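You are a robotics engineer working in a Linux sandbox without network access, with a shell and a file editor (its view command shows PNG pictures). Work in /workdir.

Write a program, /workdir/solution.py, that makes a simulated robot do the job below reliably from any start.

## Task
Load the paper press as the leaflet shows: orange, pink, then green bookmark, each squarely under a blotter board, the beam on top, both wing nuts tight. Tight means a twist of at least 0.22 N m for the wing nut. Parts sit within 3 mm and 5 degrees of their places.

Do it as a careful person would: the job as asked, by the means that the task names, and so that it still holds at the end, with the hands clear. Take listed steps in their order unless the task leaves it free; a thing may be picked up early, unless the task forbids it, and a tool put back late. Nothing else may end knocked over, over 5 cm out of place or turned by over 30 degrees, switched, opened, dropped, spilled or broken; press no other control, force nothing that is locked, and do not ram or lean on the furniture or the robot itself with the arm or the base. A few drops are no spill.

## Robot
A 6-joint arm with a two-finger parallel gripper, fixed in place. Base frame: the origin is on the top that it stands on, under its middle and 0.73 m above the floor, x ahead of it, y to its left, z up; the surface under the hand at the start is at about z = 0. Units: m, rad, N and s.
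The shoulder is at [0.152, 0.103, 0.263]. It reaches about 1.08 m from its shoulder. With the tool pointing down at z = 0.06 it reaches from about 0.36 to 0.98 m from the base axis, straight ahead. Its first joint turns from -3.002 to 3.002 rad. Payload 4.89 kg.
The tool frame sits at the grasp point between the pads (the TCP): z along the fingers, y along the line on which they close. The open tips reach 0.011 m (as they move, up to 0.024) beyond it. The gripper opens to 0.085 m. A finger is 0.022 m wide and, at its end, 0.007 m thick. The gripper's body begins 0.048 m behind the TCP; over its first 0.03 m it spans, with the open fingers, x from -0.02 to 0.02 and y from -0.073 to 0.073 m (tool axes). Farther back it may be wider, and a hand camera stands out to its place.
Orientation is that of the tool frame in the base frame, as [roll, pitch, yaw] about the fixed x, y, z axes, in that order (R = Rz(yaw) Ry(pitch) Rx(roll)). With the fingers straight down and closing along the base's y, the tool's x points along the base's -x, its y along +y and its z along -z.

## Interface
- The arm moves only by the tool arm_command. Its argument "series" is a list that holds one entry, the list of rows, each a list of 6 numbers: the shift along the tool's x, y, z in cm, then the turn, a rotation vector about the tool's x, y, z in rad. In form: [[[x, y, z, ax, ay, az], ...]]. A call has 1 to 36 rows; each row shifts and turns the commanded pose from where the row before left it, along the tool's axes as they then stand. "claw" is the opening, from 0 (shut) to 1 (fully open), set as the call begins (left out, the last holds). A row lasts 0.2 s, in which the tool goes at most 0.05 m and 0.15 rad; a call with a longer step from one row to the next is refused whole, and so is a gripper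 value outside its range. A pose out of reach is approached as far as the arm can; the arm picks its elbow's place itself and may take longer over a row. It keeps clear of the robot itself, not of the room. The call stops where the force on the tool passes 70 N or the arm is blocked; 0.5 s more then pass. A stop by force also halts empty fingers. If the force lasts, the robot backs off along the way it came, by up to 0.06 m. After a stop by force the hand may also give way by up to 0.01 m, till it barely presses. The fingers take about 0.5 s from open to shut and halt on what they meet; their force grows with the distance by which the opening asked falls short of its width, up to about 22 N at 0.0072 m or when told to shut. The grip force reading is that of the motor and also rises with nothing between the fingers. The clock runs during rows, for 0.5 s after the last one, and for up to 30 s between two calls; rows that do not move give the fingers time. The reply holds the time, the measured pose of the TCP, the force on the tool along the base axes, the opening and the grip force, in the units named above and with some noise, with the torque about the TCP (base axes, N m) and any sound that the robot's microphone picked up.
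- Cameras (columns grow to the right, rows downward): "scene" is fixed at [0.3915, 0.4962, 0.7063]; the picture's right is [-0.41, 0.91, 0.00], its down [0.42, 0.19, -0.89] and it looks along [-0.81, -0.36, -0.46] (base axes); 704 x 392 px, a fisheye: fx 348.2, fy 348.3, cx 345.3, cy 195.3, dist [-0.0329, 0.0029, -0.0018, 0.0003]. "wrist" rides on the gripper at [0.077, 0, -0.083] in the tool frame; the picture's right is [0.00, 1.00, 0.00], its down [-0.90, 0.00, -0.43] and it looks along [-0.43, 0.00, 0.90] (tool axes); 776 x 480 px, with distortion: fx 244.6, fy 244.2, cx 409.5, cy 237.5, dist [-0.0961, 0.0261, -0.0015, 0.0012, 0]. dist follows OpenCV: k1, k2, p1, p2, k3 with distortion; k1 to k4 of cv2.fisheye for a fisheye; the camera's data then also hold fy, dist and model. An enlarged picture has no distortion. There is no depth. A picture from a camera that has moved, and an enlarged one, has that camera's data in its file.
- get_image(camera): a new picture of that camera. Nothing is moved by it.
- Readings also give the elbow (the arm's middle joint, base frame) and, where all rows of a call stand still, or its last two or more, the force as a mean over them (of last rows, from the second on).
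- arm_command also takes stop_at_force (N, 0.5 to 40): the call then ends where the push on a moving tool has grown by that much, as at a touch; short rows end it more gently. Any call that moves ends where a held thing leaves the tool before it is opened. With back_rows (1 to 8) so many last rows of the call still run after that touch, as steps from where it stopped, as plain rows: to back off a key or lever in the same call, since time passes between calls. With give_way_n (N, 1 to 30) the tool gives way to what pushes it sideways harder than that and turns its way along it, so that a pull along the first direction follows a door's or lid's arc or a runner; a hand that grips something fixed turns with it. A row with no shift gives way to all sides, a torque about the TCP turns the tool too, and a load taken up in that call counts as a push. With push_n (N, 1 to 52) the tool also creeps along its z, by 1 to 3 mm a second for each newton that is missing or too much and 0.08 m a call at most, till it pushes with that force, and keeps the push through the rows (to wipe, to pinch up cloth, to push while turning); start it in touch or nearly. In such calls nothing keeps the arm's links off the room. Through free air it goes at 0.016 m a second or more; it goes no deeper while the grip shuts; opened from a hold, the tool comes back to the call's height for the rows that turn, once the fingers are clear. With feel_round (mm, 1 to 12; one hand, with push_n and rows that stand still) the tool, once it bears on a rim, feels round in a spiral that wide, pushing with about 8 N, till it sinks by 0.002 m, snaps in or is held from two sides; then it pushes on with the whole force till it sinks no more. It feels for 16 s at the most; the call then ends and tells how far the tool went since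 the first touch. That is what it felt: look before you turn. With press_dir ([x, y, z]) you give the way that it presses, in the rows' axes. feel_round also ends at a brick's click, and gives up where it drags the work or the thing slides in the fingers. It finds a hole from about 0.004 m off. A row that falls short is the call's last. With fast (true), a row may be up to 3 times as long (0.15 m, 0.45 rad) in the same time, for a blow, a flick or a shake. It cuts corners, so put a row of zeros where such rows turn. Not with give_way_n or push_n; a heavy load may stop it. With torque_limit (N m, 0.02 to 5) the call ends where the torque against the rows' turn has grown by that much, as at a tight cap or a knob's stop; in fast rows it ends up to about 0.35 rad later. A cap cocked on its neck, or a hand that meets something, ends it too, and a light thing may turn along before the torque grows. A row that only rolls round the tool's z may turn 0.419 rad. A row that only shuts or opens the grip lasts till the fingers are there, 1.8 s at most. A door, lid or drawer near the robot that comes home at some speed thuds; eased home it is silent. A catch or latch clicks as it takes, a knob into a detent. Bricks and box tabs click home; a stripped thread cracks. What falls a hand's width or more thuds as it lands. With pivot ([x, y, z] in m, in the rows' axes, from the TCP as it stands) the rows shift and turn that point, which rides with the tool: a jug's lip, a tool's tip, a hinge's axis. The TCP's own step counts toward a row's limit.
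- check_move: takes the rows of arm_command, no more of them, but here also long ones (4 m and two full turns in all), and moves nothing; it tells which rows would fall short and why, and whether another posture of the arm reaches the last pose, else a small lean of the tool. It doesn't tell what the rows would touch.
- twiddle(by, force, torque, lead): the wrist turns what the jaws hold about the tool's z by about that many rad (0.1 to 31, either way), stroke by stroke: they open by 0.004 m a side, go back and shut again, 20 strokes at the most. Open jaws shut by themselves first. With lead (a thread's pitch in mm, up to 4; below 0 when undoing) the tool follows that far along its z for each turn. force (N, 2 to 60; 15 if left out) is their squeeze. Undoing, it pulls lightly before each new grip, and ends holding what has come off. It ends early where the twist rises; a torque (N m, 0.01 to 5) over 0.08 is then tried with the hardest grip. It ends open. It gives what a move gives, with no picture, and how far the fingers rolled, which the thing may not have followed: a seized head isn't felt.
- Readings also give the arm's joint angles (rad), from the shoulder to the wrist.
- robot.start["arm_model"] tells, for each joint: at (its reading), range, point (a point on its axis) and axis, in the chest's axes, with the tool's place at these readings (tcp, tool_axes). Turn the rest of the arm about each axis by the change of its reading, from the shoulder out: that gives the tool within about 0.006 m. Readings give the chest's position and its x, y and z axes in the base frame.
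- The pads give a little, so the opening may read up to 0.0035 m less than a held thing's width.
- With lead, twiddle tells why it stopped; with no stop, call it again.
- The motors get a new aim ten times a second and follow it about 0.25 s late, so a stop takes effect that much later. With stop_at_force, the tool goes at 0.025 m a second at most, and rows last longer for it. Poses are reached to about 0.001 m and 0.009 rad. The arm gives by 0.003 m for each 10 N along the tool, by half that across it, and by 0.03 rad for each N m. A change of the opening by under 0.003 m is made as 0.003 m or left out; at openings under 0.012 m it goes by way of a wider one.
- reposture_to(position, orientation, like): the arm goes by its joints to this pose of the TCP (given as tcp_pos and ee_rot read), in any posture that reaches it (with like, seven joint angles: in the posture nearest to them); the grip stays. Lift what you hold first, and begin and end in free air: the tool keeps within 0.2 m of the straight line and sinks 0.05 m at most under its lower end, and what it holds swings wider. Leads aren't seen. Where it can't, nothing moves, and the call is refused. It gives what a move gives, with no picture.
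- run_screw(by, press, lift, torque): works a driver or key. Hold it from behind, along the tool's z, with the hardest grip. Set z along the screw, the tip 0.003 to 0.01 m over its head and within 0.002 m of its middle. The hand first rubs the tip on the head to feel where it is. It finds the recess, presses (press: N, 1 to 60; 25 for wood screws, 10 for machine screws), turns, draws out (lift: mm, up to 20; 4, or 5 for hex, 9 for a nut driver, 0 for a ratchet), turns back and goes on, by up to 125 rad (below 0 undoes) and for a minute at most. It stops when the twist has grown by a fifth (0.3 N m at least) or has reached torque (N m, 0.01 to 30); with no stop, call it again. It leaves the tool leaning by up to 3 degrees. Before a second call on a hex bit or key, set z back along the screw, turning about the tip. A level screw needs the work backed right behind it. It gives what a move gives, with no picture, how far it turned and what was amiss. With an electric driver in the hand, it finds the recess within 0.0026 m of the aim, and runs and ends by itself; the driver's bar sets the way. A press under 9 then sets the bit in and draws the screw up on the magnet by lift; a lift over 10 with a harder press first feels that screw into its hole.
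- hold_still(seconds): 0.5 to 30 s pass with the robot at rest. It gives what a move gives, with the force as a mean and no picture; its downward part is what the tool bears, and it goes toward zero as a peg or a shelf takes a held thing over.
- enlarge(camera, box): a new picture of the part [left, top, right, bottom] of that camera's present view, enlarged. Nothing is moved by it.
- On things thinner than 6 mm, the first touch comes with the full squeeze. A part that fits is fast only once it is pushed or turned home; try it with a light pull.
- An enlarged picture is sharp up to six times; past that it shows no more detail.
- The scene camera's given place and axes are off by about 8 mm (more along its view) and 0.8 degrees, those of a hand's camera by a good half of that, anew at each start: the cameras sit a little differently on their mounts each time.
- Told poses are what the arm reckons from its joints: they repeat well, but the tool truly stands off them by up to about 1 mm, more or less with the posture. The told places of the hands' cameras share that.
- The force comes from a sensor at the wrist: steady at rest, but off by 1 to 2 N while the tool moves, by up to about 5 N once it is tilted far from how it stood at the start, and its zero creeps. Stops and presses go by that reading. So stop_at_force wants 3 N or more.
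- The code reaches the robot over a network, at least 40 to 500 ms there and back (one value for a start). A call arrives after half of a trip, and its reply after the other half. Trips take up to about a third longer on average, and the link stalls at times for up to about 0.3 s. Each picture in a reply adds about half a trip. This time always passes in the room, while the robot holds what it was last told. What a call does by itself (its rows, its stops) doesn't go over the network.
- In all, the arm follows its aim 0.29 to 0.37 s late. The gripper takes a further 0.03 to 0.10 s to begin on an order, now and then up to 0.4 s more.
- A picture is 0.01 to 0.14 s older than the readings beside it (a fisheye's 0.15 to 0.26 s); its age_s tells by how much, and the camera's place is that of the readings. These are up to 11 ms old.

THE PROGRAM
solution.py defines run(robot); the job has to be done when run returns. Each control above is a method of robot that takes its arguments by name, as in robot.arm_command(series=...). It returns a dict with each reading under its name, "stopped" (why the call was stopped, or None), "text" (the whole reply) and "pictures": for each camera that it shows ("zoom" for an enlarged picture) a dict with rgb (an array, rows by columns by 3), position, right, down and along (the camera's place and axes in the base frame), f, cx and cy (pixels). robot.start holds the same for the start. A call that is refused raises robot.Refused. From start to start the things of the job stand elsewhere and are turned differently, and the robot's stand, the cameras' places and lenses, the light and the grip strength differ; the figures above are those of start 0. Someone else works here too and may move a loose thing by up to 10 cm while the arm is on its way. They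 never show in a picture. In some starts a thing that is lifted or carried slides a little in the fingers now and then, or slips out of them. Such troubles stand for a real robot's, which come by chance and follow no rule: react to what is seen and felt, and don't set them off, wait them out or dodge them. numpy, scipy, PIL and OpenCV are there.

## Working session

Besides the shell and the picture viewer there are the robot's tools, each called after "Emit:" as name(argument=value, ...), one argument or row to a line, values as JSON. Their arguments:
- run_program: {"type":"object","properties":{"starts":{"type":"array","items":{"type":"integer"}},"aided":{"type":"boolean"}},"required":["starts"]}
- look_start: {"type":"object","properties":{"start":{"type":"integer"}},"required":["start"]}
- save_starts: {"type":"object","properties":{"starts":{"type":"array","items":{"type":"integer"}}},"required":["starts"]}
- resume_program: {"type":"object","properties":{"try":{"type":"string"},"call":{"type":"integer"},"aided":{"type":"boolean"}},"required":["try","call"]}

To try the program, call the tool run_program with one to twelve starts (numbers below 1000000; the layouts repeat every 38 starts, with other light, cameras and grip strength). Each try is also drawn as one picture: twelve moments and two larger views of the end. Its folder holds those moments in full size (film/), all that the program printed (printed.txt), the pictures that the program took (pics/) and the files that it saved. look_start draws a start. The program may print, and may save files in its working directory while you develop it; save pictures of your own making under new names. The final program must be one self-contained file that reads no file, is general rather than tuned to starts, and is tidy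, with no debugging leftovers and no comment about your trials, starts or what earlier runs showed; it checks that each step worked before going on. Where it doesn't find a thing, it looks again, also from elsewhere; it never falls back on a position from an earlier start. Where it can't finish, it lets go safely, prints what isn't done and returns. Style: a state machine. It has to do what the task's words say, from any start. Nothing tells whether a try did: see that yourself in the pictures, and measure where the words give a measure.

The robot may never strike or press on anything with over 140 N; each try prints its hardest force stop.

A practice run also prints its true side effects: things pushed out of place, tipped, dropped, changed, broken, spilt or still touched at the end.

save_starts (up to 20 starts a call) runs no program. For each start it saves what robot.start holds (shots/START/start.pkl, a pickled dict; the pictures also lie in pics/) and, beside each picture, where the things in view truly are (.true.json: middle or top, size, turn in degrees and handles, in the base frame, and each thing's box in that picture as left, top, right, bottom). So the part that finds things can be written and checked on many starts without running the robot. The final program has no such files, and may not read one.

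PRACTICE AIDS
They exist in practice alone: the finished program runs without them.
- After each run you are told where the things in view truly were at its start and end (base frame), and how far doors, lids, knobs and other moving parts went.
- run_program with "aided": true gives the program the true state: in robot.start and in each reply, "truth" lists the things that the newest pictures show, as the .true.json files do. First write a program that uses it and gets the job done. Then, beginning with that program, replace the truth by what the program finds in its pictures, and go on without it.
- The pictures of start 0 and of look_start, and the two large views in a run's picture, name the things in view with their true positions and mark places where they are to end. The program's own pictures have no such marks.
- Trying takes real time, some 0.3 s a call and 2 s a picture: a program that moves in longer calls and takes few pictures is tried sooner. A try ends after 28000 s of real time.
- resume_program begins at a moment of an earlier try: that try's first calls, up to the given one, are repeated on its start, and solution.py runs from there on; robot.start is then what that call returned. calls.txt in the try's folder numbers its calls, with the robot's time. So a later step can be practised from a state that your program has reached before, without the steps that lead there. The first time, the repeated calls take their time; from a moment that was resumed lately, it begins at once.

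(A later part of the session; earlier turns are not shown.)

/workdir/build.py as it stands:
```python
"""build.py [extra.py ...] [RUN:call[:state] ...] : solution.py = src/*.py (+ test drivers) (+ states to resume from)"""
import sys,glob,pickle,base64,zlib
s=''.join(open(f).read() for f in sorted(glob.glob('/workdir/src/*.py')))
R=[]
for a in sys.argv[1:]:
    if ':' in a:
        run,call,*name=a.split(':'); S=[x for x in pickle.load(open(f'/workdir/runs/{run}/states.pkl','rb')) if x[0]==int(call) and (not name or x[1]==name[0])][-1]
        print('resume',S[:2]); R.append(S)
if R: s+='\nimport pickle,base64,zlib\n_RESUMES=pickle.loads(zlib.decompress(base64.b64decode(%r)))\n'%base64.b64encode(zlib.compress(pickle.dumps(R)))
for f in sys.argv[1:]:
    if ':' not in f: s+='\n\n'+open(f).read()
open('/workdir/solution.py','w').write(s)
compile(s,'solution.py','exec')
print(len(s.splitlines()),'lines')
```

```bash
cd /workdir && sed -n 300,850p src/60_job.py | head -c 29500
```

```text
        raise Setback("the press was not found")

    def survey(self):
        """Notes what stands round the nuts."""
        self.supply = [(kind, frame) for kind in ("board", *BOOKMARKS)
                       for frame in self.sightings(kind, [SIZE[kind][2] + RAIL_TOP], [1 + (kind == "board")])
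                       if self.is_loose(kind, frame)]
        self.brass = self.brass_seen(0)
        guess = next(self.sightings("beam", [0.026]), None)
        self.beam = None if guess is None else self.inspect("beam", guess)
        if self.beam is not None:
            self.beam_rest = self.beam @ pose((0, 0.03, -SIZE["beam"][2]))
        return self.choose

    # ---- states for the flat parts

    def find_part(self):
        kind = self.kind
        leads = [] if self.lead is None else [self.lead]
        self.lead = self.nut = None
        heights = [SIZE[kind][2] + 0.012, self.seat(self.layers + 1)[2, 3]]
        for guess in itertools.chain(leads, self.sightings(kind, heights)):
            if self.is_loose(kind, guess):
                self.part = self.inspect(kind, guess)
                if self.part is not None:
                    return self.take_part
        return self.recount

    def recount(self):
        """The part is nowhere else, so looks whether it lies in the press after all."""
        view = self.check_press()
        for layers in range(self.begun, self.layers, -1):
            if self.is_seated(view, layers, 0.0025):
                self.layers = layers
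                return self.choose
        if self.begun == len(STACK) and not self.press_drawn:
            return self.draw_press
        raise Setback(f"the {NAMES[self.kind]} was not found")

    def grips_for(self, kind):
        """Tool poses on the part that leave the hand room there and in the press, the best first."""
        _, width, thickness = SIZE[kind]
        leans, places = (0, 0.08, 0.16, -0.16, 0.3, -0.3), (0, 0.025, -0.025)
        if kind in BOOKMARKS:
            on_rails = abs(self.part[2, 3] - RAIL_TOP - thickness) < 0.003 and tilt_of(self.part) < 0.05
            leans = (0, -0.25, -0.35, PINCH_LEAN) if on_rails else (PINCH_LEAN, PINCH_LEAN - 0.2)
            places += (-0.066,)
        choices = sorted(itertools.product(leans, places), key=lambda choice: abs(choice[0]) + 8 * abs(choice[1]))
        hand = hand_points(width + 0.010)
        hand = hand[hand[:, 2] < finger_reach(width) - 0.014]
        for heading, (lean, along) in itertools.product((0, np.pi), choices):
            tips = pose((along, 0, 0.007 * abs(np.sin(lean)) - TIP_DEPTH[kind]), pointing_down(0, lean))
            grip = tips @ pose((0, 0, -finger_reach(width)))
            here = self.part @ flat_pose((0, 0, 0), heading) @ grip
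            if all(clearance(apply(tool, hand), self.press_boxes()) > 0.0005
                   for tool in (here, self.seat(self.layers + 1) @ grip)):
                yield here

    def takes_two(self, grip):
        """Whether a grip would also take a bookmark that waits under the wanted one."""
        waiting = [box_under(frame, kind) for kind, frame in self.supply
                   if kind in BOOKMARKS and kind in STACK[self.layers + 1:]]
        return clearance(apply(grip, box_surface((-0.014, -0.025, 0.02), (0.014, 0.025, 0.03), 0.007)), waiting) < 0

    def take_part(self):
        arm, kind = self.arm, self.kind
        _, width, thickness = SIZE[kind]
        self.lead, self.putting_down = self.part, False
        off_seat, roll = change_between(self.seat(self.layers + 1), self.part), abs(self.part[2, 1])
        if (kind in BOOKMARKS and abs(off_seat[2]) < 0.004 and tilt_of(self.part) < 0.06
                and np.linalg.norm(off_seat[:2]) < 0.045 and len(self.bad_grips) < 4):
            confirmed = len(self.bad_grips) > 1 and np.linalg.norm(off_seat[:2]) < 0.0015 and abs(off_seat[5]) < 0.03
            return self.count_layer if confirmed else self.slide_part
        grips = self.grips_for(kind) if roll < 0.1 + 30 * thickness and len(self.bad_grips) < GRIP_TRIES[kind] else ()
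        grips = sorted(grips, key=self.takes_two)
        grip = arm.first_in_reach(filter(self.is_untried, grips))
        if grip is None:
            self.bad_grips, self.overviews = [], []
            if self.side_of(self.part) < 0 and apart(self.part, self.press) < 0.12 and not self.press_drawn:
                return self.draw_press
            return self.topple_part if roll > 0.1 else self.drag_part
        self.bad_grips.append(grip)
        arm.come_to(grip, width + 0.010, TIP_DEPTH[kind] + 0.012)
        if arm.feel(grip, 4) and not arm.is_at(grip, 0.005):
            raise Setback(f"the fingers came down on something at the {NAMES[kind]}")
        arm.grip(width - 0.004 if kind in BOOKMARKS else 0)
        if abs(arm.opening - width + 0.0015) > 0.003 or not arm.holds:
            raise Setback(f"the fingers did not get the {NAMES[kind]}")
        self.origin, self.begun, self.dropped = arm.tool, max(self.begun, self.layers + 1), False
        arm.held = inverse(arm.tool) @ same_way_round(self.part, arm.tool[:3, 0])
        arm.lift(0.02)
        self.bad_grips = []
        self.measure_held()
        return self.carry_part

    def put_fingertips(self, place, heading, opening):
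        """Comes straight down toward a place; tells whether the fingertips met something."""
        tools = [pose(place + finger_reach(opening) * Z, pointing_down(heading + half)) for half in (0, np.pi)]
        tool = self.arm.first_in_reach(tools)
        if tool is None:
            raise Setback(f"the {NAMES[self.kind]} is out of reach")
        self.bad_grips.append(tool)
        self.arm.come_to(tool, opening, max(self.part[2, 3] - place[2], 0) + 0.014)
        return self.arm.feel(tool, 3.5)

    def shove(self, goal, place, opening):
        """Presses the fingertips on a place of the part and slides it to a pose."""
        arm = self.arm
        if not self.put_fingertips(place - 0.008 * Z, yaw_of(self.part) + np.pi / 2, opening):
            raise Setback(f"the fingertips did not meet the {NAMES[self.kind]}")
        arm.draw(goal @ inverse(flat_pose(self.part[:3, 3], yaw_of(self.part))) @ arm.tool)
        self.lead = goal

    def slide_part(self):
        """Slides a bookmark that lies askew on the stack into its place."""
        seat = same_way_round(self.seat(self.layers + 1), self.part[:3, 0])
        seat[2, 3] = self.part[2, 3]
        self.shove(seat, (seat[:3, 3] + self.part[:3, 3]) / 2, FULL_OPENING)
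        self.dropped = apart(seat, self.part) > 0.008
        return self.check_layer

    def drag_part(self):
        """Draws a part that cannot be gripped where it lies out from the press."""
        middle, outward = self.part[:3, 3], self.press[:3, 1] * self.side_of(self.part)
        self.shove(flat_pose(middle + 0.035 * outward, yaw_of(self.part)), middle, 0)
        self.bad_grips = []
        return self.find_part

    def topple_part(self):
        """Pushes aslant at one end of a leaning part, so that it slides down and lies flat."""
        arm, part = self.arm, same_way_round(self.part, self.press[:3, 3] - self.part[:3, 3])
        along, downhill = unit(part[:3, 0] * (1, 1, 0)), unit(part[:3, 2] * (1, 1, 0))
        place = apply(part, (-SIZE[self.kind][0] / 2, 0, 0)) - 0.02 * along + 0.006 * downhill
        place[2] = max(place[2] - 0.03, 0.001)
        if self.put_fingertips(place, yaw_of(part) + np.pi / 2, 0):
            arm.move(shifted(arm.tool, 0.002 * Z))
        arm.feel(shifted(arm.tool, 0.012 * along), 6)
        arm.feel(shifted(arm.tool, 0.04 * along + 0.03 * downhill), 6)
        arm.move(shifted(arm.tool, 0.002 * Z - 0.012 * along), shifted(arm.tool, 0.04 * Z - 0.012 * along))
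        self.lead = flat_pose((*(part[:3, 3] + 0.04 * along + 0.02 * downhill)[:2], SIZE[self.kind][2]), yaw_of(part))
        self.bad_grips = []
        return self.find_part

    def draw_press(self):
        """Frees a part that has fallen between the press and the beam rest: draws the press aside
        by its studs, then sweeps over the gap to lay down what stands on edge there."""
        arm, aside = self.arm, 0.028 * self.press[:3, 1]
        self.press_drawn, self.overviews = True, []
        for stud in STUDS:
            grip = self.press @ pose(stud + (finger_reach(0) - 0.018) * Z, pointing_down(0))
            arm.come_to(grip, 0.05, 0.024)
            if not arm.feel(grip, 4):
                arm.grip(0)
                arm.feel(shifted(grip, aside), 15)
                arm.grip(0.05)
            arm.rise(0.03)
        self.press = shifted(self.press, 0.85 * aside)
        self.check_press()
        sweep = self.press @ pose((0, -0.05, finger_reach(0) + 0.004), pointing_down(0))
        arm.come_to(sweep, 0, 0.035)
        if not arm.feel(sweep, 3.5):
            arm.feel(shifted(sweep, -2 * aside), 6)
        arm.rise(0.04)
        self.lead = self.in_lane(-1, SIZE[self.kind][2])
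        return self.find_part

    def side_of(self, frame):
        """1 for the open side of the press, -1 for a place alongside it on the beam's side."""
        along, across, _ = apply(inverse(self.press), frame[:3, 3])
        return -1 if across < -0.03 and abs(along) < 0.18 else 1

    def way_clear(self, frames):
        """Whether the held part and the hand miss the press on a way through these poses of the part."""
        points = np.vstack([box_surface(*part_box(self.kind), 0.006),
                            apply(inverse(self.arm.held), hand_points(round(self.arm.opening, 3)))])
        return all(clearance(apply(nudged(a, t * change_between(a, b)), points), self.press_boxes()) > 0.005
                   for a, b in zip(frames, frames[1:]) for t in np.linspace(0, 1, 15))

    def carry(self, goal):
        """Takes the held part to a pose: round the press and low, so that a slip does no harm; else over it."""
        arm, start = self.arm, self.arm.load
        ends = [apply(inverse(self.press), frame[:3, 3]) for frame in (start, goal)]
        past_stud = STUD_X + 0.012 + SIZE[self.kind][0] / 2
        corner = (np.clip(max(ends[0][0], ends[1][0], key=abs), -past_stud, past_stud),
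                  max(ends[0][1], ends[1][1], key=lambda across: across * self.side_of(start)))
        low = max(self.seat(self.layers + 1, CARRY_LIFT)[2, 3], start[2, 3])
        high = self.press[2, 3] + STUD_TOP + 0.012 + SIZE[self.kind][2] + 0.12 * np.sin(tilt_of(start))
        for height, corners in ((low, [self.press @ pose((*corner, 0))]), (max(high, low), [])):
            frames = [shifted(frame, Z * (height - frame[2, 3])) for frame in (start, *corners, goal)]
            way = [arm.within_reach(frame @ inverse(arm.held)) for frame in frames]
            if self.way_clear([tool @ arm.held for tool in way]) and arm.reaches(*way):
                break
        if not corners:
            arm.lift(height - start[2, 3])
        arm.move(*way, goal @ inverse(arm.held))

    def in_lane(self, side, height):
        """The place on that side of the press for a part whose top is that high."""
        place = self.press @ pose((0, LANE[side], 0))
        return shifted(place, Z * (height - place[2, 3]))

    def carry_part(self):
        self.carry(self.in_lane(self.side_of(self.part), self.seat(self.layers + 1, CARRY_LIFT)[2, 3]))
        if not self.reviewed and not self.press_is_unchanged():
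            self.reviewed = True
            raise Setback("the press is not as it was left")
        self.measure_held()
        return self.lay_part

    def seated_tool(self, lift=0.0, offset=(0, 0, 0)):
        """The tool's pose with the held part that far over its seat."""
        return shifted(self.seat(self.layers + 1, lift), offset) @ inverse(self.arm.held)

    def align(self, lift, offset=(0, 0, 0), *by_way_of):
        """Brings the held part that far over its seat, and again if it sits otherwise in the fingers."""
        for _ in range(3):
            self.arm.move(*by_way_of, self.seated_tool(lift, offset), tolerance=0.0006)
            by_way_of = ()
            if self.measure_held() < 0.0007:
                return

    def thread_part(self):
        """Gets the holes of the held part over the studs."""
        arm, over_studs = self.arm, STUD_TOP - stack_height(self.layers)
        for offset in PROBES:
            above = self.seated_tool(over_studs + 0.012)
            self.align(over_studs + 0.004, offset, shifted(arm.tool, Z * max(above[2, 3] - arm.tool[2, 3], 0)), above)
            entered = self.seated_tool(over_studs - 0.006, offset)
            if any(not arm.feel(entered, force, 0.002) for force in (3.5, 4.5)) and self.measure_held() < 0.002:
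                return
        raise Setback(f"the {NAMES[self.kind]} caught on a stud")

    def lay_part(self):
        arm, kind = self.arm, self.kind
        if kind in BOOKMARKS:
            self.align(0.008, (0, 0, 0), self.seated_tool(CARRY_LIFT))
        else:
            self.thread_part()
        seated = self.seated_tool()
        for force in (4, 5, 6, 8):
            arm.feel(shifted(seated, -0.002 * Z), force)
            if arm.tool[2, 3] - seated[2, 3] < (0.006 if kind in BOOKMARKS else 0.002):
                break
            if kind not in BOOKMARKS:
                arm.wiggle()
        arm.let_go(SIZE[kind][1] + 0.014)
        return self.check_layer

    def check_layer(self):
        self.reviewed = False
        view = self.check_press()
        if not self.is_seated(view, self.layers + 1, 0.002 if self.kind in BOOKMARKS else 0.003, not self.dropped):
            self.lead = likeliest_place(view, self.kind, self.seat(self.layers + 1))
            raise Setback(f"the {NAMES[self.kind]} does not lie in its place")
        return self.count_layer

    def count_layer(self):
        self.layers += 1
        self.lead, self.bad_grips = None, []
        return self.choose

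    def put_back(self):
        """Sets the held part down where it came from, or beside the press if it came from on top of it."""
        arm, place = self.arm, self.origin @ self.arm.held
        if place[2, 3] > 0.03 or tilt_of(place) > 0.15:
            place = self.in_lane(1, SIZE[self.kind][2])
        if apart(arm.load, place) > 0.01:
            self.carry(shifted(place, 0.02 * Z))
        arm.feel(shifted(place, -0.002 * Z) @ inverse(arm.held), 4)
        arm.let_go(SIZE[self.kind][1] + 0.014)
        self.lead = place
        return self.review_stack

    def review_stack(self):
        """With nothing else on the press, makes sure that the last layer is still in its place."""
        view = self.check_press()
        if self.layers and not self.is_seated(view, self.layers, 0.0025):
            self.layers -= 1
            self.lead, self.reviewed = likeliest_place(view, self.kind, self.seat(self.layers + 1)), False
        return self.choose

    # ---- states for the nuts

    def find_nut(self):
        leads = [] if self.lead is None else [self.lead]
        self.lead = None
        known = [apply(nut, NUT_MIDDLE) for nut in leads + self.standing] + self.brass
        seen = (place for index in range(len(LOOKOUTS)) for place in self.brass_seen(index))
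        tried = []
        for place in filter(self.is_wanted, itertools.chain(known, seen)):
            if any(np.linalg.norm(place - other) < 0.015 for other in tried):
                continue
            tried.append(place)
            self.nut = self.inspect_nut(place)
            self.forget_nut(place)
            if self.nut is None:
                continue
            self.forget_nut(apply(self.nut, NUT_MIDDLE))
            self.brass.append(apply(self.nut, NUT_MIDDLE))
            if self.stacked or not is_upright(self.nut) or self.floor_at(self.nut[:3, 3]):
                return self.take_nut
            self.standing.append(self.nut)
            return self.choose
        raise Setback("a wing nut was not found")

    def take_nut(self):
        arm = self.arm
        grips = nut_grips(self.nut, self.obstacles(self.nut)) if len(self.bad_grips) < GRIP_TRIES["nut"] else ()
        self.grip = grip = arm.first_in_reach((g for g in grips if self.is_untried(g.tool)), lambda g: g.tool)
        self.lead, self.putting_down = self.nut, False
        if grip is None:
            return self.drag_nut
        self.bad_grips.append(grip.tool)
        arm.come_to(grip.tool, grip.opening, 0.022)
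        if arm.feel(shifted(grip.tool, -0.003 * Z * grip.grazes), 4) and not arm.is_at(grip.tool, 0.003):
            raise Setback("the fingers came down on something at a wing nut")
        if grip.grazes:     # the fingertips swing down as they shut
            arm.command([(0, 0, finger_reach(grip.opening) - finger_reach(grip.span), 0, 0, 0)])
        arm.grip(grip.span - 0.005 if grip.by_tips else 0.008)
        if not arm.holds or (grip.by_tips and abs(arm.opening - grip.span + 0.0005) > 0.0025):
            raise Setback("the fingers did not get a wing nut")
        arm.held = inverse(arm.tool) @ self.nut
        self.forget_nut(apply(self.nut, NUT_MIDDLE))
        if arm.feel(arm.tool @ pose((0, 0, -0.02)), 5 + max(arm.force[2], 0), 0.005):
            arm.let_go(grip.opening)
            raise Setback("a wing nut is caught and cannot be lifted")
        self.bad_grips.pop()
        self.lead = None
        ready = self.stacked and grip.fits_stud
        arm.rise(0.02, opening=0 if ready else None)
        return self.start_nut if ready else self.park_nut

    def drag_nut(self):
        """Draws a nut that cannot be gripped where it lies into more room."""
        arm, self.bad_grips = self.arm, []
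        drag = arm.first_in_reach(nut_drags(self.nut, self.obstacles(self.nut)), lambda drag: drag[0])
        if drag is None:
            raise Setback("there is no room to get at a wing nut")
        tool, end = drag
        arm.come_to(tool, 0, 0.02)
        if not arm.feel(tool @ pose((0, 0, 0.005)), 3.5):
            raise Setback("the fingertips did not meet a wing nut")
        arm.draw(shifted(arm.tool, (end - tool)[:3, 3]))
        self.forget_nut(apply(self.nut, NUT_MIDDLE))
        self.lead = shifted(self.nut, (end - tool)[:3, 3])
        return self.find_nut

    def parking_poses(self):
        """Tool poses that set the held nut down in the open, upright or ready to be stood up."""
        if self.grip.stands_it:
            turns = [pointing_down(np.pi / 2 + aside, self.grip.parking_lean) for aside in (0, 0.35, -0.35, 0.7, -0.7)]
        else:
            wings = self.nut[:3, 1 if self.grip.upright else 2]
            turns = [turn(Z * (heading - np.arctan2(wings[1], wings[0]))) @ self.grip.tool[:3, :3]
                     for heading in (np.pi / 2, np.pi, 0)]
        for axes, place in itertools.product(turns, PARKING):
            nut = pose(rotation=axes) @ self.arm.held
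            tool = pose((*place - apply(nut, NUT_MIDDLE)[:2], -apply(nut, NUT_POINTS)[:, 2].min()), axes)
            others = [nut_box(other) for other in self.brass]
            if (abs(self.arm.roll_at(tool)) < 2.9 and clearance([(*place, 0)], others) > 0.045
                    and clearance(apply(tool, hand_points(0.06)), others + self.rests + self.press_boxes()) > 0.008):
                yield tool

    def park_nut(self):
        arm = self.arm
        for tool in self.parking_poses():
            way = arm.upright_over(arm.tool), arm.upright_over(tool), shifted(tool, 0.05 * Z), shifted(tool, 0.012 * Z)
            if arm.reaches(*way, tool):
                break
        else:
            raise Setback("there is no room to set a wing nut down")
        arm.travel(way[0], step=0.035)
        arm.move(*way[1:], step=0.025)
        arm.feel(shifted(tool, -0.004 * Z), 3.5, 0.002)
        self.lead = arm.load
        self.brass.append(apply(self.lead, NUT_MIDDLE))
        arm.let_go(arm.opening + 0.016)
        arm.rise(0.05)
        self.overviews = []
        return self.check_nuts if self.stacked and self.putting_down else self.find_nut

    def measure_held_nut(self):
        """Finds how the nut sits in the fingers; tells whether it hangs straight enough for a stud."""
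        view = self.arm.zoom(apply(self.arm.load, box_corners((-0.028, -0.015, -0.003), (0.028, 0.015, 0.025))))
        view.hidden[:] = 0
        guess = view.tool @ self.arm.held
        close = NutView(view, apply(guess, NUT_MIDDLE))
        fit = fit_nut([close], [guess], (0.003, 0.003, 0, 0.2, 0, 0.02)) if close.valid else None
        if fit is None:
            return False
        slide = apply(fit.frame, NUT_MIDDLE) - apply(guess, NUT_MIDDLE)
        self.arm.held = inverse(view.tool) @ shifted(guess, slide)
        return np.linalg.norm(slide) < 0.003 and tilt_of(fit.frame) < 0.08

    def start_nut(self):
        """Sets the held nut on the free stud and works it down to where the thread begins."""
        arm, stud = self.arm, apply(self.press, STUDS[self.stud])
        axes = pointing_down(yaw_of(self.press) + 1.0)
        for offset in PROBES[1:]:
            arm.travel(pose(stud + 0.012 * Z - axes @ arm.held[:3, 3], axes), step=0.03)
            if not self.measure_held_nut():
                raise Setback("the wing nut hangs askew in the fingers")
            on_top = pose(stud + offset - axes @ arm.held[:3, 3], axes)
            arm.move(shifted(on_top, 0.003 * Z), step=0.01, tolerance=0.0006)
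            if not arm.feel(shifted(on_top, -(LEAD_IN + 0.004) * Z), 4, 0.002):
                arm.lift(0.02, 4)
                raise Setback("the wing nut did not meet its stud")
            for _ in range(5):
                if on_top[2, 3] - arm.tool[2, 3] > LEAD_IN - 0.002:
                    yaw = yaw_of(inverse(self.press) @ arm.load)
                    self.threaded[self.stud], arm.held = flat_pose(STUDS[self.stud] - LEAD_IN * Z, yaw), None
                    return self.screw_down
                if not arm.roll_by(0.6, 0.1, push_n=5, torque_limit=0.15):
                    break
            arm.lift(0.012, 4)
        raise Setback("the wing nut did not go onto its stud")

    def reach_round(self, index, quarter):
        """Brings the open fingers round a nut on its stud, with the wrist wound back.  They close
        along the wings (quarter 1) or across them (quarter 0)."""
        arm, nut = self.arm, self.press @ self.threaded[index]
        grips = [nut @ pose(Z * NUT_GRIP_HEIGHT, pointing_down((quarter + half) * np.pi / 2)) for half in (0, 2)]
        grip = min(grips, key=lambda grip: (arm.roll_at(grip) + ROLL_LIMIT) % (2 * np.pi))
        arm.grip(NUT_SPAN + 0.011)
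        if apart(arm.tool, grip) < 0.006 and arm.tool[2, 3] < grip[2, 3] + 0.004:
            arm.roll_by(arm.roll_at(grip) - arm.roll)
            arm.move(grip, tolerance=0.001)
            return
        arm.move(shifted(arm.tool, Z * max(grip[2, 3] + 0.035 - arm.tool[2, 3], 0)), shifted(grip, 0.035 * Z))
        arm.move(shifted(grip, 0.018 * Z), tolerance=0.001)
        if arm.feel(grip):
            raise Setback("the fingers came down on a wing nut")

    def turn_nut(self, index, most, step, play=0.0, **options):
        """Turns the hand, and with it the nut, by up to an angle; tells whether the twist stopped it."""
        arm, before = self.arm, self.arm.roll
        arm.roll_by(min(most, ROLL_LIMIT - before), step, **options)
        if arm.stopped and "torque" not in arm.stopped:
            raise Setback(arm.stopped.split(";")[0])
        turned = arm.roll - before - play
        self.threaded[index] = self.threaded[index] @ flat_pose(-Z * PITCH * turned / (2 * np.pi), -turned)
        return bool(arm.stopped)

    def screw_down(self):
        """Gives a nut half a turn, and so on until it is about down on the beam."""
        arm, index = self.arm, self.stud
        self.reach_round(index, 1)
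        free = arm.force
        arm.grip(0)
        if not arm.holds or abs(arm.opening - NUT_SPAN) > 0.0025:
            raise Setback("the fingers did not get the wing nut on its stud")
        options = {"push_n": 4} if self.threaded[index][2, 3] > STUD_TOP - LEAD_IN - 0.001 else {}
        resisted = self.turn_nut(index, np.pi, 0.3, torque_limit=0.25, **options)
        self.press = shifted(self.press, 0.00007 * (arm.force - free) * (1, 1, 0))     # the stud pulls toward its axis
        return self.screw_down if self.stud == index and not resisted else self.check_nuts

    def leave_nut(self):
        self.arm.grip(NUT_SPAN + 0.014)
        self.arm.rise(0.04)

    def check_nuts(self):
        """Looks whether the nuts are on their studs, how far down they are and how they are turned."""
        self.leave_nut()
        self.threaded = [self.nut_on_stud(index) for index in range(len(STUDS))]
        before, any_seen = self.press, any(nut is not None for nut in self.threaded)
        self.check_press(any_seen)
        if not any_seen and apart(before, self.press) > 0.002:
            return self.check_nuts
        for nut in self.threaded:
            if nut is None or gap_under(nut) > 0.0012:
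                self.tight = 0
            else:
                nut[2, 3] = stack_height(len(STACK))
        return self.choose

    def tighten(self):
        """Pushes the wings round with the half-open fingers, which takes no friction."""
        index, torque = TIGHTENING[self.tight]
        self.reach_round(index, 0)
        self.arm.grip(FORK_OPENING)
        if self.arm.opening > FORK_OPENING + 0.003:
            raise Setback("the fingers did not get round the wing nut on its stud")
        if self.turn_nut(index, np.pi + FORK_PLAY, 0.06, FORK_PLAY, torque_limit=torque):
            self.tight += 1
        elif gap_under(self.threaded[index]) < -0.003:
            raise Setback("a wing nut does not get tight")
        return self.tighten if self.tight < len(TIGHTENING) else self.check_nuts

    # ---- ending, and setbacks

    def finish(self):
        self.arm.visit(self.press @ pose((0, 0.05, 0.22), pointing_down(0)))
        print("The press is loaded and both wing nuts are tight.")

    def release(self):
        """Lowers what the hand holds until it rests, lets go and rises."""
        arm = self.arm
        carrying, arm.held = arm.held is not None, None
        if carrying:
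            arm.feel(shifted(arm.tool, -Z * (arm.tool[2, 3] - 0.015)), 4)
        arm.grip(min(max(arm.opening, 0.04) + 0.012, FULL_OPENING))
        arm.go(shifted(arm.tool, 0.04 * Z), step=0.02)

    def recover(self):
        """Gets the hand free after a setback, and names the state that looks at what has happened."""
        arm = self.arm
        self.overviews = []
        if arm.held is not None and not self.putting_down:
            self.putting_down = True
            return self.put_back if self.nut is None else self.park_nut
        lost, arm.lost = arm.lost if arm.held is None else arm.load, None
        self.release()
        if lost is not None:
            height = self.floor_at(lost[:3, 3]) + (0.012 if self.nut is None else 0)
            self.lead, self.dropped = flat_pose((*lost[:2, 3], height), yaw_of(lost)), True
            if self.nut is None and apart(lost, self.press) < 0.02:
                return self.check_layer
        return self.check_nuts if self.stacked else self.choose

    def give_up(self):
        undone = [f"lay the {NAMES[kind]}" for kind in STACK[self.layers:]]
        undone += ["put a wing nut on its stud" for nut in self.threaded if nut is None]
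        print("Not done:", ", ".join(undone + ["tighten the wing nuts"]))
        with contextlib.suppress(Setback, self.arm.robot.Refused):
            self.release()


def run(robot):
    job = Job(robot)
    state, best = job.choose, job.progress
    while state:
        try:
            state = state()
        except (Setback, robot.Refused, ValueError) as setback:
            print("Setback:", setback)
            state = job.recover
        job.idle = 0 if job.progress > best else job.idle + 1
        best = max(best, job.progress)
        if job.idle > PATIENCE and state:
            state, job.idle = job.give_up, 0
```

```bash
cd /workdir && python build.py dev/trace.py && awk 'length>120{print FILENAME": "FNR}' src/*.py; python -c "
print([(s,s%38) for s in range(268,304,3)])"
```

```text
2123 lines
[(268, 2), (271, 5), (274, 8), (277, 11), (280, 14), (283, 17), (286, 20), (289, 23), (292, 26), (295, 29), (298, 32), (301, 35)]
```

Emit:
run_program(
  starts=[268,271,274,277,280,283,286,289,292,295,298,301],
  aided=true,
)

```text
start 268: the program ran to its end; ended at 858 s after 504 calls; force stops 0; side effects: none; picture: runs/060_start268/film.png
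truly, at the start (base frame, m): press base middle [0.245, -0.53, 0.046], turned -90.0 degrees; orange bookmark middle [0.292, -0.28, 0.017], turned -91.0 degrees; blotter board middle [0.215, -0.817, 0.02], turned -83.0 degrees; pink bookmark middle [0.374, -0.281, 0.017], turned -91.0 degrees; blotter board middle [0.296, -0.808, 0.02], turned -83.0 degrees; green bookmark middle [0.21, -0.278, 0.017], turned -91.0 degrees; blotter board middle [0.378, -0.798, 0.02], turned -83.0 degrees; press beam middle [0.415, -0.53, 0.017], turned -90.0 degrees; wing nut middle [0.333, -0.402, 0.009], turned 52.0 degrees; wing nut middle [0.302, -0.628, 0.009], turned 91.0 degrees
truly, at the end (base frame, m): press base middle [0.245, -0.529, 0.046], turned -90.0 degrees; blotter board middle [0.246, -0.53, 0.035], turned -90.0 degrees; blotter board middle [0.246, -0.53, 0.045], turned -90.0 degrees; blotter board middle [0.246, -0.529, 0.055], turned -90.0 degrees; press beam middle [0.246, -0.53, 0.068], turned -90.0 degrees; wing nut middle [0.246, -0.432, 0.088], turned 149.0 degrees; wing nut middle [0.245, -0.626, 0.088], turned -79.0 degrees; beam rest middle [0.385, -0.53, 0.008], turned -90.0 degrees; bookmark rest middle [0.292, -0.28, 0.008], turned -91.0 degrees; blotter rest middle [0.296, -0.808, 0.008], turned -83.0 degrees; press leaflet middle [0.56, -0.55, 0.133], turned -91.0 degrees
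The press is loaded and both wing nuts are tight.

start 271: the program ran to its end; ended at 1208 s after 576 calls; force stops 0; side effects: none; picture: runs/060_start271/film.png
truly, at the start (base frame, m): press base middle [0.245, -0.53, 0.046], turned -90.0 degrees; orange bookmark middle [0.292, -0.273, 0.017], turned -87.0 degrees; blotter board middle [0.224, -0.803, 0.02], turned -82.0 degrees; pink bookmark middle [0.374, -0.27, 0.017], turned -87.0 degrees; blotter board middle [0.305, -0.792, 0.02], turned -82.0 degrees; green bookmark middle [0.21, -0.277, 0.017], turned -87.0 degrees; blotter board middle [0.386, -0.781, 0.02], turned -82.0 degrees; press beam middle [0.415, -0.53, 0.017], turned -90.0 degrees; wing nut middle [0.316, -0.472, 0.009], turned -80.0 degrees; wing nut middle [0.159, -0.495, 0.009], turned 18.0 degrees; bookmark rest middle [0.292, -0.273, 0.008], turned -87.0 degrees; orange t-shirt middle [0.301, 0.053, 0.036], its own corners (two of the hem, then the upper outer ends) [[0.305, -0.026, 0.005], [0.297, 0.046, 0.005], [0.399, 0.102, 0.005], [0.224, -0.002, 0.005]], the middle of its top edge [0.324, 0.137, 0.009], 21% lying open; shirt basket middle [0.31, 0.05, 0.043], turned 0.0 degrees; press leaflet middle [0.568, -0.54, 0.133], turned -88.0 degrees; beam rest middle [0.385, -0.53, 0.008], turned -90.0 degrees
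truly, at the end (base frame, m): press base middle [0.245, -0.53, 0.046], turned -90.0 degrees; blotter board middle [0.246, -0.53, 0.035], turned -90.0 degrees; blotter board middle [0.246, -0.53, 0.045], turned -90.0 degrees; blotter board middle [0.245, -0.529, 0.055], turned -90.0 degrees; press beam middle [0.246, -0.53, 0.068], turned -90.0 degrees; wing nut middle [0.245, -0.433, 0.088], turned 135.0 degrees; wing nut middle [0.245, -0.627, 0.088], turned 94.0 degrees; beam rest middle [0.385, -0.53, 0.008], turned -90.0 degrees; bookmark rest middle [0.292, -0.273, 0.008], turned -87.0 degrees; blotter rest middle [0.305, -0.792, 0.008], turned -82.0 degrees; press leaflet middle [0.568, -0.54, 0.133], turned -88.0 degrees
Setback: the held part slipped out of the fingers
Setback: the held part slipped out of the fingers
Setback: the held part slipped out of the fingers
The press is loaded and both wing nuts are tight.

start 274: the program ran to its end; ended at 917 s after 519 calls; force stops 0; side effects: none; picture: runs/060_start274/film.png
truly, at the start (base frame, m): press base middle [0.248, -0.485, 0.046], turned -92.0 degrees; orange bookmark middle [0.324, -0.231, 0.017], turned -86.0 degrees; blotter board middle [0.234, -0.772, 0.02], turned -92.0 degrees; pink bookmark middle [0.406, -0.224, 0.017], turned -86.0 degrees; blotter board middle [0.316, -0.774, 0.02], turned -92.0 degrees; green bookmark middle [0.242, -0.237, 0.017], turned -86.0 degrees; blotter board middle [0.398, -0.777, 0.02], turned -92.0 degrees; press beam middle [0.415, -0.48, 0.017], turned -90.0 degrees; wing nut middle [0.338, -0.615, 0.009], turned -55.0 degrees; wing nut middle [0.111, -0.535, 0.009], turned 155.0 degrees; blotter rest middle [0.316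, -0.774, 0.008], turned -92.0 degrees; beam rest middle [0.385, -0.48, 0.008], turned -90.0 degrees
truly, at the end (base frame, m): press base middle [0.248, -0.484, 0.046], turned -92.0 degrees; blotter board middle [0.248, -0.485, 0.035], turned -92.0 degrees; blotter board middle [0.248, -0.484, 0.045], turned -92.0 degrees; blotter board middle [0.249, -0.485, 0.055], turned -92.0 degrees; press beam middle [0.249, -0.484, 0.068], turned -92.0 degrees; wing nut middle [0.252, -0.388, 0.088], turned 148.0 degrees; wing nut middle [0.245, -0.581, 0.088], turned 96.0 degrees; beam rest middle [0.385, -0.48, 0.008], turned -90.0 degrees; bookmark rest middle [0.324, -0.231, 0.008], turned -86.0 degrees; blotter rest middle [0.316, -0.774, 0.008], turned -92.0 degrees; press leaflet middle [0.568, -0.453, 0.133], turned -92.0 degrees
The press is loaded and both wing nuts are tight.

start 277: the program ran to its end; ended at 859 s after 516 calls; force stops 0; side effects: none; picture: runs/060_start277/film.png
truly, at the start (base frame, m): press base middle [0.256, -0.44, 0.046], turned -89.0 degrees; orange bookmark middle [0.294, -0.173, 0.017], turned -95.0 degrees; blotter board middle [0.22, -0.727, 0.02], turned -86.0 degrees; pink bookmark middle [0.376, -0.181, 0.017], turned -95.0 degrees; blotter board middle [0.301, -0.722, 0.02], turned -86.0 degrees; green bookmark middle [0.212, -0.166, 0.017], turned -95.0 degrees; blotter board middle [0.383, -0.716, 0.02], turned -86.0 degrees; press beam middle [0.419, -0.428, 0.017], turned -87.0 degrees; wing nut middle [0.136, -0.447, 0.009], turned 53.0 degrees; wing nut middle [0.07, -0.492, 0.009], turned -33.0 degrees
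truly, at the end (base frame, m): press base middle [0.256, -0.438, 0.046], turned -90.0 degrees; blotter board middle [0.256, -0.439, 0.035], turned -90.0 degrees; blotter board middle [0.256, -0.439, 0.045], turned -90.0 degrees; blotter board middle [0.257, -0.439, 0.055], turned -90.0 degrees; press beam middle [0.257, -0.439, 0.068], turned -90.0 degrees; wing nut middle [0.255, -0.341, 0.088], turned 129.0 degrees; wing nut middle [0.256, -0.535, 0.088], turned 91.0 degrees; beam rest middle [0.389, -0.429, 0.008], turned -87.0 degrees; bookmark rest middle [0.294, -0.173, 0.008], turned -95.0 degrees; press leaflet middle [0.563, -0.434, 0.133], turned -90.0 degrees; blotter rest middle [0.301, -0.722, 0.008], turned -86.0 degrees
The press is loaded and both wing nuts are tight.

start 280: the program ran to its end; ended at 1265 s after 627 calls; force stops 0; side effects: none; picture: runs/060_start280/film.png
truly, at the start (base frame, m): press base middle [0.246, -0.598, 0.046], turned -89.0 degrees; orange bookmark middle [0.309, -0.336, 0.017], turned -94.0 degrees; blotter board middle [0.212, -0.873, 0.02], turned -95.0 degrees; pink bookmark middle [0.391, -0.342, 0.017], turned -94.0 degrees; blotter board middle [0.294, -0.879, 0.02], turned -95.0 degrees; green bookmark middle [0.227, -0.33, 0.017], turned -94.0 degrees; blotter board middle [0.376, -0.886, 0.02], turned -95.0 degrees; press beam middle [0.415, -0.58, 0.017], turned -90.0 degrees; wing nut middle [0.352, -0.552, 0.017], turned 70.0 degrees; wing nut middle [0.357, -0.63, 0.019], turned -90.0 degrees; bookmark rest middle [0.309, -0.336, 0.008], turned -94.0 degrees; beam rest middle [0.385, -0.58, 0.008], turned -90.0 degrees
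truly, at the end (base frame, m): press base middle [0.246, -0.597, 0.046], turned -89.0 degrees; blotter board middle [0.246, -0.597, 0.035], turned -89.0 degrees; blotter board middle [0.246, -0.598, 0.045], turned -89.0 degrees; blotter board middle [0.246, -0.597, 0.055], turned -89.0 degrees; press beam middle [0.246, -0.598, 0.068], turned -89.0 degrees; wing nut middle [0.244, -0.5, 0.088], turned -27.0 degrees; wing nut middle [0.247, -0.694, 0.088], turned 92.0 degrees; beam rest middle [0.384, -0.581, 0.008], turned -90.0 degrees; bookmark rest middle [0.309, -0.336, 0.008], turned -94.0 degrees; blotter rest middle [0.294, -0.88, 0.008], turned -95.0 degrees; press leaflet middle [0.564, -0.57, 0.133], turned -92.0 degrees
Setback: the held part slipped out of the fingers
Setback: the held part slipped out of the fingers
Setback: the held part slipped out of the fingers
Setback: the held part slipped out of the fingers
Setback: the fingers did not get the blotter board
Setback: the held part slipped out of the fingers
The press is loaded and both wing nuts are tight.

start 283: the program ran to its end; ended at 879 s after 501 calls; force stops 0; side effects: none; picture: runs/060_start283/film.png
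truly, at the start (base frame, m): press base middle [0.24, -0.555, 0.046], turned -90.0 degrees; orange bookmark middle [0.316, -0.288, 0.017], turned -86.0 degrees; blotter board middle [0.221, -0.819, 0.02], turned -93.0 degrees; pink bookmark middle [0.398, -0.283, 0.017], turned -86.0 degrees; blotter board middle [0.303, -0.824, 0.02], turned -93.0 degrees; green bookmark middle [0.234, -0.293, 0.017], turned -86.0 degrees; blotter board middle [0.385, -0.829, 0.02], turned -93.0 degrees; press beam middle [0.415, -0.53, 0.017], turned -90.0 degrees; wing nut middle [0.136, -0.619, 0.009], turned -132.0 degrees; wing nut middle [0.033, -0.631, 0.009], turned 10.0 degrees
truly, at the end (base frame, m): press base middle [0.24, -0.554, 0.046], turned -90.0 degrees; blotter board middle [0.241, -0.554, 0.035], turned -90.0 degrees; blotter board middle [0.241, -0.554, 0.045], turned -90.0 degrees; blotter board middle [0.241, -0.554, 0.055], turned -90.0 degrees; press beam middle [0.241, -0.554, 0.068], turned -90.0 degrees; wing nut middle [0.241, -0.651, 0.088], turned 93.0 degrees; wing nut middle [0.24, -0.457, 0.088], turned 154.0 degrees; beam rest middle [0.385, -0.53, 0.008], turned -90.0 degrees; blotter rest middle [0.303, -0.824, 0.008], turned -93.0 degrees; bookmark rest middle [0.316, -0.288, 0.008], turned -86.0 degrees; press leaflet middle [0.557, -0.541, 0.133], turned -91.0 degrees
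The press is loaded and both wing nuts are tight.

start 286: the program ran to its end; ended at 968 s after 559 calls; force stops 0; side effects: none; picture: runs/060_start286/film.png
truly, at the start (base frame, m): press base middle [0.245, -0.53, 0.046], turned -90.0 degrees; orange bookmark middle [0.291, -0.285, 0.017], turned -82.0 degrees; blotter board middle [0.231, -0.796, 0.02], turned -91.0 degrees; pink bookmark middle [0.372, -0.274, 0.017], turned -82.0 degrees; blotter board middle [0.313, -0.798, 0.02], turned -91.0 degrees; green bookmark middle [0.21, -0.296, 0.017], turned -82.0 degrees; blotter board middle [0.395, -0.799, 0.02], turned -91.0 degrees; press beam middle [0.415, -0.53, 0.017], turned -90.0 degrees; wing nut middle [0.107, -0.638, 0.009], turned -22.0 degrees; wing nut middle [0.323, -0.654, 0.009], turned 58.0 degrees
truly, at the end (base frame, m): press base middle [0.245, -0.529, 0.046], turned -90.0 degrees; blotter board middle [0.244, -0.529, 0.035], turned -90.0 degrees; blotter board middle [0.245, -0.53, 0.045], turned -90.0 degrees; blotter board middle [0.245, -0.529, 0.055], turned -90.0 degrees; press beam middle [0.245, -0.53, 0.068], turned -90.0 degrees; wing nut middle [0.245, -0.626, 0.088], turned 91.0 degrees; wing nut middle [0.244, -0.432, 0.088], turned 152.0 degrees; beam rest middle [0.385, -0.53, 0.008], turned -90.0 degrees; bookmark rest middle [0.291, -0.285, 0.008], turned -82.0 degrees; blotter rest middle [0.313, -0.798, 0.008], turned -91.0 degrees; press leaflet middle [0.554, -0.555, 0.133], turned -90.0 degrees
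Setback: the held part slipped out of the fingers
Setback: the fingers did not get a wing nut
The press is loaded and both wing nuts are tight.

start 289: the program ran to its end; ended at 898 s after 535 calls; force stops 0; side effects: none; picture: runs/060_start289/film.png
truly, at the start (base frame, m): press base middle [0.245, -0.53, 0.046], turned -90.0 degrees; orange bookmark middle [0.319, -0.275, 0.017], turned -85.0 degrees; blotter board middle [0.22, -0.831, 0.02], turned -87.0 degrees; pink bookmark middle [0.401, -0.268, 0.017], turned -85.0 degrees; blotter board middle [0.302, -0.827, 0.02], turned -87.0 degrees; green bookmark middle [0.238, -0.282, 0.017], turned -85.0 degrees; blotter board middle [0.384, -0.823, 0.02], turned -87.0 degrees; press beam middle [0.417, -0.555, 0.017], turned -88.0 degrees; wing nut middle [0.343, -0.625, 0.017], turned 80.0 degrees; wing nut middle [0.328, -0.414, 0.009], turned -26.0 degrees; press leaflet middle [0.568, -0.535, 0.133], turned -88.0 degrees; bookmark rest middle [0.319, -0.275, 0.008], turned -85.0 degrees; beam rest middle [0.387, -0.556, 0.008], turned -88.0 degrees
truly, at the end (base frame, m): press base middle [0.245, -0.529, 0.046], turned -90.0 degrees; blotter board middle [0.246, -0.529, 0.035], turned -90.0 degrees; blotter board middle [0.246, -0.529, 0.045], turned -90.0 degrees; blotter board middle [0.246, -0.53, 0.055], turned -90.0 degrees; press beam middle [0.246, -0.53, 0.068], turned -90.0 degrees; wing nut middle [0.246, -0.432, 0.088], turned 154.0 degrees; wing nut middle [0.245, -0.626, 0.088], turned 92.0 degrees; beam rest middle [0.387, -0.556, 0.008], turned -88.0 degrees; bookmark rest middle [0.319, -0.275, 0.008], turned -85.0 degrees; blotter rest middle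 [0.302, -0.827, 0.008], turned -87.0 degrees; press leaflet middle [0.568, -0.535, 0.133], turned -88.0 degrees
Setback: the held part slipped out of the fingers
The press is loaded and both wing nuts are tight.

start 292: the program ran to its end; ended at 961 s after 561 calls; force stops 0; side effects: none; picture: runs/060_start292/film.png
truly, at the start (base frame, m): press base middle [0.251, -0.594, 0.046], turned -92.0 degrees; orange bookmark middle [0.303, -0.323, 0.017], turned -110.0 degrees; blotter board middle [0.239, -0.858, 0.02], turned -86.0 degrees; pink bookmark middle [0.38, -0.351, 0.017], turned -110.0 degrees; blotter board middle [0.321, -0.852, 0.02], turned -86.0 degrees; green bookmark middle [0.226, -0.295, 0.017], turned -110.0 degrees; blotter board middle [0.403, -0.847, 0.02], turned -86.0 degrees; press beam middle [0.415, -0.58, 0.017], turned -90.0 degrees; wing nut middle [0.344, -0.542, 0.017], turned -86.0 degrees; wing nut middle [0.352, -0.655, 0.017], turned 14.0 degrees; press leaflet middle [0.563, -0.605, 0.133], turned -90.0 degrees; bookmark rest middle [0.303, -0.323, 0.008], turned -110.0 degrees; beam rest middle [0.385, -0.58, 0.008], turned -90.0 degrees
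truly, at the end (base frame, m): press base middle [0.251, -0.593, 0.046], turned -92.0 degrees; blotter board middle [0.251, -0.593, 0.056], turned -92.0 degrees; blotter board middle [0.251, -0.594, 0.046], turned -92.0 degrees; blotter board middle [0.251, -0.593, 0.036], turned -92.0 degrees; press beam middle [0.252, -0.593, 0.069], turned -92.0 degrees; wing nut middle [0.255, -0.496, 0.089], turned -68.0 degrees; wing nut middle [0.246, -0.69, 0.089], turned -79.0 degrees; beam rest middle [0.386, -0.58, 0.008], turned -90.0 degrees; bookmark rest middle [0.303, -0.323, 0.008], turned -110.0 degrees; blotter rest middle [0.321, -0.852, 0.008], turned -86.0 degrees; press leaflet middle [0.563, -0.605, 0.133], turned -90.0 degrees
Setback: the held part slipped out of the fingers
Setback: the held part slipped out of the fingers
The press is loaded and both wing nuts are tight.

start 295: the program ran to its end; ended at 453 s after 351 calls; force stops 0; side effects: none; picture: runs/060_start295/film.png
truly, at the start (base frame, m): press base middle [0.243, -0.551, 0.046], turned -89.0 degrees; orange bookmark middle [0.312, -0.277, 0.017], turned -98.0 degrees; blotter board middle [0.222, -0.815, 0.02], turned -94.0 degrees; pink bookmark middle [0.393, -0.288, 0.017], turned -98.0 degrees; blotter board middle [0.304, -0.82, 0.02], turned -94.0 degrees; green bookmark middle [0.231, -0.265, 0.017], turned -98.0 degrees; blotter board middle [0.386, -0.826, 0.02], turned -94.0 degrees; press beam middle [0.415, -0.53, 0.017], turned -90.0 degrees; wing nut middle [0.346, -0.528, 0.017], turned -158.0 degrees; wing nut middle [0.124, -0.731, 0.009], turned 89.0 degrees; beam rest middle [0.385, -0.53, 0.008], turned -90.0 degrees; bookmark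 rest middle [0.312, -0.277, 0.008], turned -98.0 degrees; press leaflet middle [0.558, -0.53, 0.133], turned -91.0 degrees
truly, at the end (base frame, m): press base middle [0.243, -0.551, 0.046], turned -89.0 degrees; blotter board middle [0.243, -0.552, 0.036], turned -89.0 degrees; blotter board middle [0.243, -0.551, 0.046], turned -89.0 degrees; green bookmark middle [0.177, -0.322, 0.011], turned -93.0 degrees; blotter board middle [0.386, -0.826, 0.02], turned -94.0 degrees; press beam middle [0.415, -0.53, 0.017], turned -90.0 degrees; wing nut middle [0.06, -0.604, 0.011], turned -180.0 degrees; wing nut middle [0.06, -0.525, 0.011], turned -179.0 degrees; bookmark rest middle [0.312, -0.277, 0.008], turned -98.0 degrees; beam rest middle [0.385, -0.53, 0.008], turned -90.0 degrees; press leaflet middle [0.558, -0.53, 0.133], turned -91.0 degrees; orange t-shirt middle [0.301, 0.053, 0.036], its own corners (two of the hem, then the upper outer ends) [[0.305, -0.026, 0.005], [0.297, 0.046, 0.005], [0.399, 0.102, 0.005], [0.224, -0.002, 0.005]], the middle of its top edge [0.324, 0.137, 0.009], 21% lying open
Setback: the held part slipped out of the fingers
Setback: the held part slipped out of the fingers
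Setback: the green bookmark is out of reach
Setback: the green bookmark is out of reach
Setback: the green bookmark is out of reach
Setback: the green bookmark is out of reach
Setback: the green bookmark is out of reach
Setback: the green bookmark is out of reach
Setback: the green bookmark is out of reach
Setback: the green bookmark is out of reach
Setback: the green bookmark is out of reach
Setback: the green bookmark is out of reach
Setback: the green bookmark is out of reach
Setback: the green bookmark is out of reach
Setback: the green bookmark is out of reach
Setback: the green bookmark is out of reach
Setback: the green bookmark is out of reach
Setback: the green bookmark is out of reach
Setback: the green bookmark is out of reach
Setback: the green bookmark is out of reach
Setback: the green bookmark is out of reach
Not done: lay the green bookmark, lay the blotter board, lay the beam, put a wing nut on its stud, put a wing nut on its stud, tighten the wing nuts

start 298: the program ran to its end; ended at 944 s after 512 calls; force stops 0; side effects: none; picture: runs/060_start298/film.png
truly, at the start (base frame, m): press base middle [0.245, -0.58, 0.046], turned -90.0 degrees; orange bookmark middle [0.324, -0.321, 0.017], turned -103.0 degrees; blotter board middle [0.234, -0.866, 0.02], turned -91.0 degrees; pink bookmark middle [0.404, -0.339, 0.017], turned -103.0 degrees; blotter board middle [0.316, -0.867, 0.02], turned -91.0 degrees; green bookmark middle [0.244, -0.303, 0.017], turned -103.0 degrees; blotter board middle [0.398, -0.869, 0.02], turned -91.0 degrees; press beam middle [0.416, -0.601, 0.017], turned -97.0 degrees; wing nut middle [0.14, -0.697, 0.009], turned 119.0 degrees; wing nut middle [0.329, -0.71, 0.017], turned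 93.0 degrees; press leaflet middle [0.57, -0.55, 0.133], turned -90.0 degrees; bookmark rest middle [0.324, -0.321, 0.008], turned -103.0 degrees
truly, at the end (base frame, m): press base middle [0.245, -0.579, 0.046], turned -90.0 degrees; blotter board middle [0.245, -0.579, 0.035], turned -90.0 degrees; blotter board middle [0.246, -0.579, 0.045], turned -90.0 degrees; blotter board middle [0.245, -0.579, 0.055], turned -90.0 degrees; press beam middle [0.246, -0.58, 0.068], turned -90.0 degrees; wing nut middle [0.245, -0.676, 0.088], turned 93.0 degrees; wing nut middle [0.245, -0.482, 0.088], turned 154.0 degrees; beam rest middle [0.386, -0.597, 0.008], turned -97.0 degrees; bookmark rest middle [0.324, -0.321, 0.008], turned -103.0 degrees; blotter rest middle [0.316, -0.867, 0.008], turned -91.0 degrees; press leaflet middle [0.57, -0.55, 0.133], turned -90.0 degrees
The press is loaded and both wing nuts are tight.

start 301: the program ran to its end; ended at 889 s after 513 calls; force stops 0; side effects: none; picture: runs/060_start301/film.png
truly, at the start (base frame, m): press base middle [0.242, -0.595, 0.046], turned -87.0 degrees; orange bookmark middle [0.315, -0.335, 0.017], turned -90.0 degrees; blotter board middle [0.242, -0.865, 0.02], turned -91.0 degrees; pink bookmark middle [0.397, -0.335, 0.017], turned -90.0 degrees; blotter board middle [0.324, -0.867, 0.02], turned -91.0 degrees; green bookmark middle [0.233, -0.335, 0.017], turned -90.0 degrees; blotter board middle [0.406, -0.868, 0.02], turned -91.0 degrees; press beam middle [0.42, -0.552, 0.017], turned -92.0 degrees; wing nut middle [0.143, -0.496, 0.009], turned 143.0 degrees; wing nut middle [0.135, -0.627, 0.009], turned -30.0 degrees
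truly, at the end (base frame, m): press base middle [0.242, -0.594, 0.046], turned -88.0 degrees; blotter board middle [0.242, -0.593, 0.045], turned -87.0 degrees; blotter board middle [0.243, -0.593, 0.055], turned -88.0 degrees; press beam middle [0.243, -0.594, 0.068], turned -88.0 degrees; wing nut middle [0.246, -0.691, 0.088], turned 97.0 degrees; wing nut middle [0.238, -0.497, 0.088], turned 135.0 degrees; beam rest middle [0.39, -0.551, 0.008], turned -92.0 degrees; bookmark rest middle [0.315, -0.335, 0.008], turned -90.0 degrees; blotter rest middle [0.324, -0.867, 0.008], turned -91.0 degrees; press leaflet middle [0.572, -0.582, 0.133], turned -91.0 degrees
The press is loaded and both wing nuts are tight.
```

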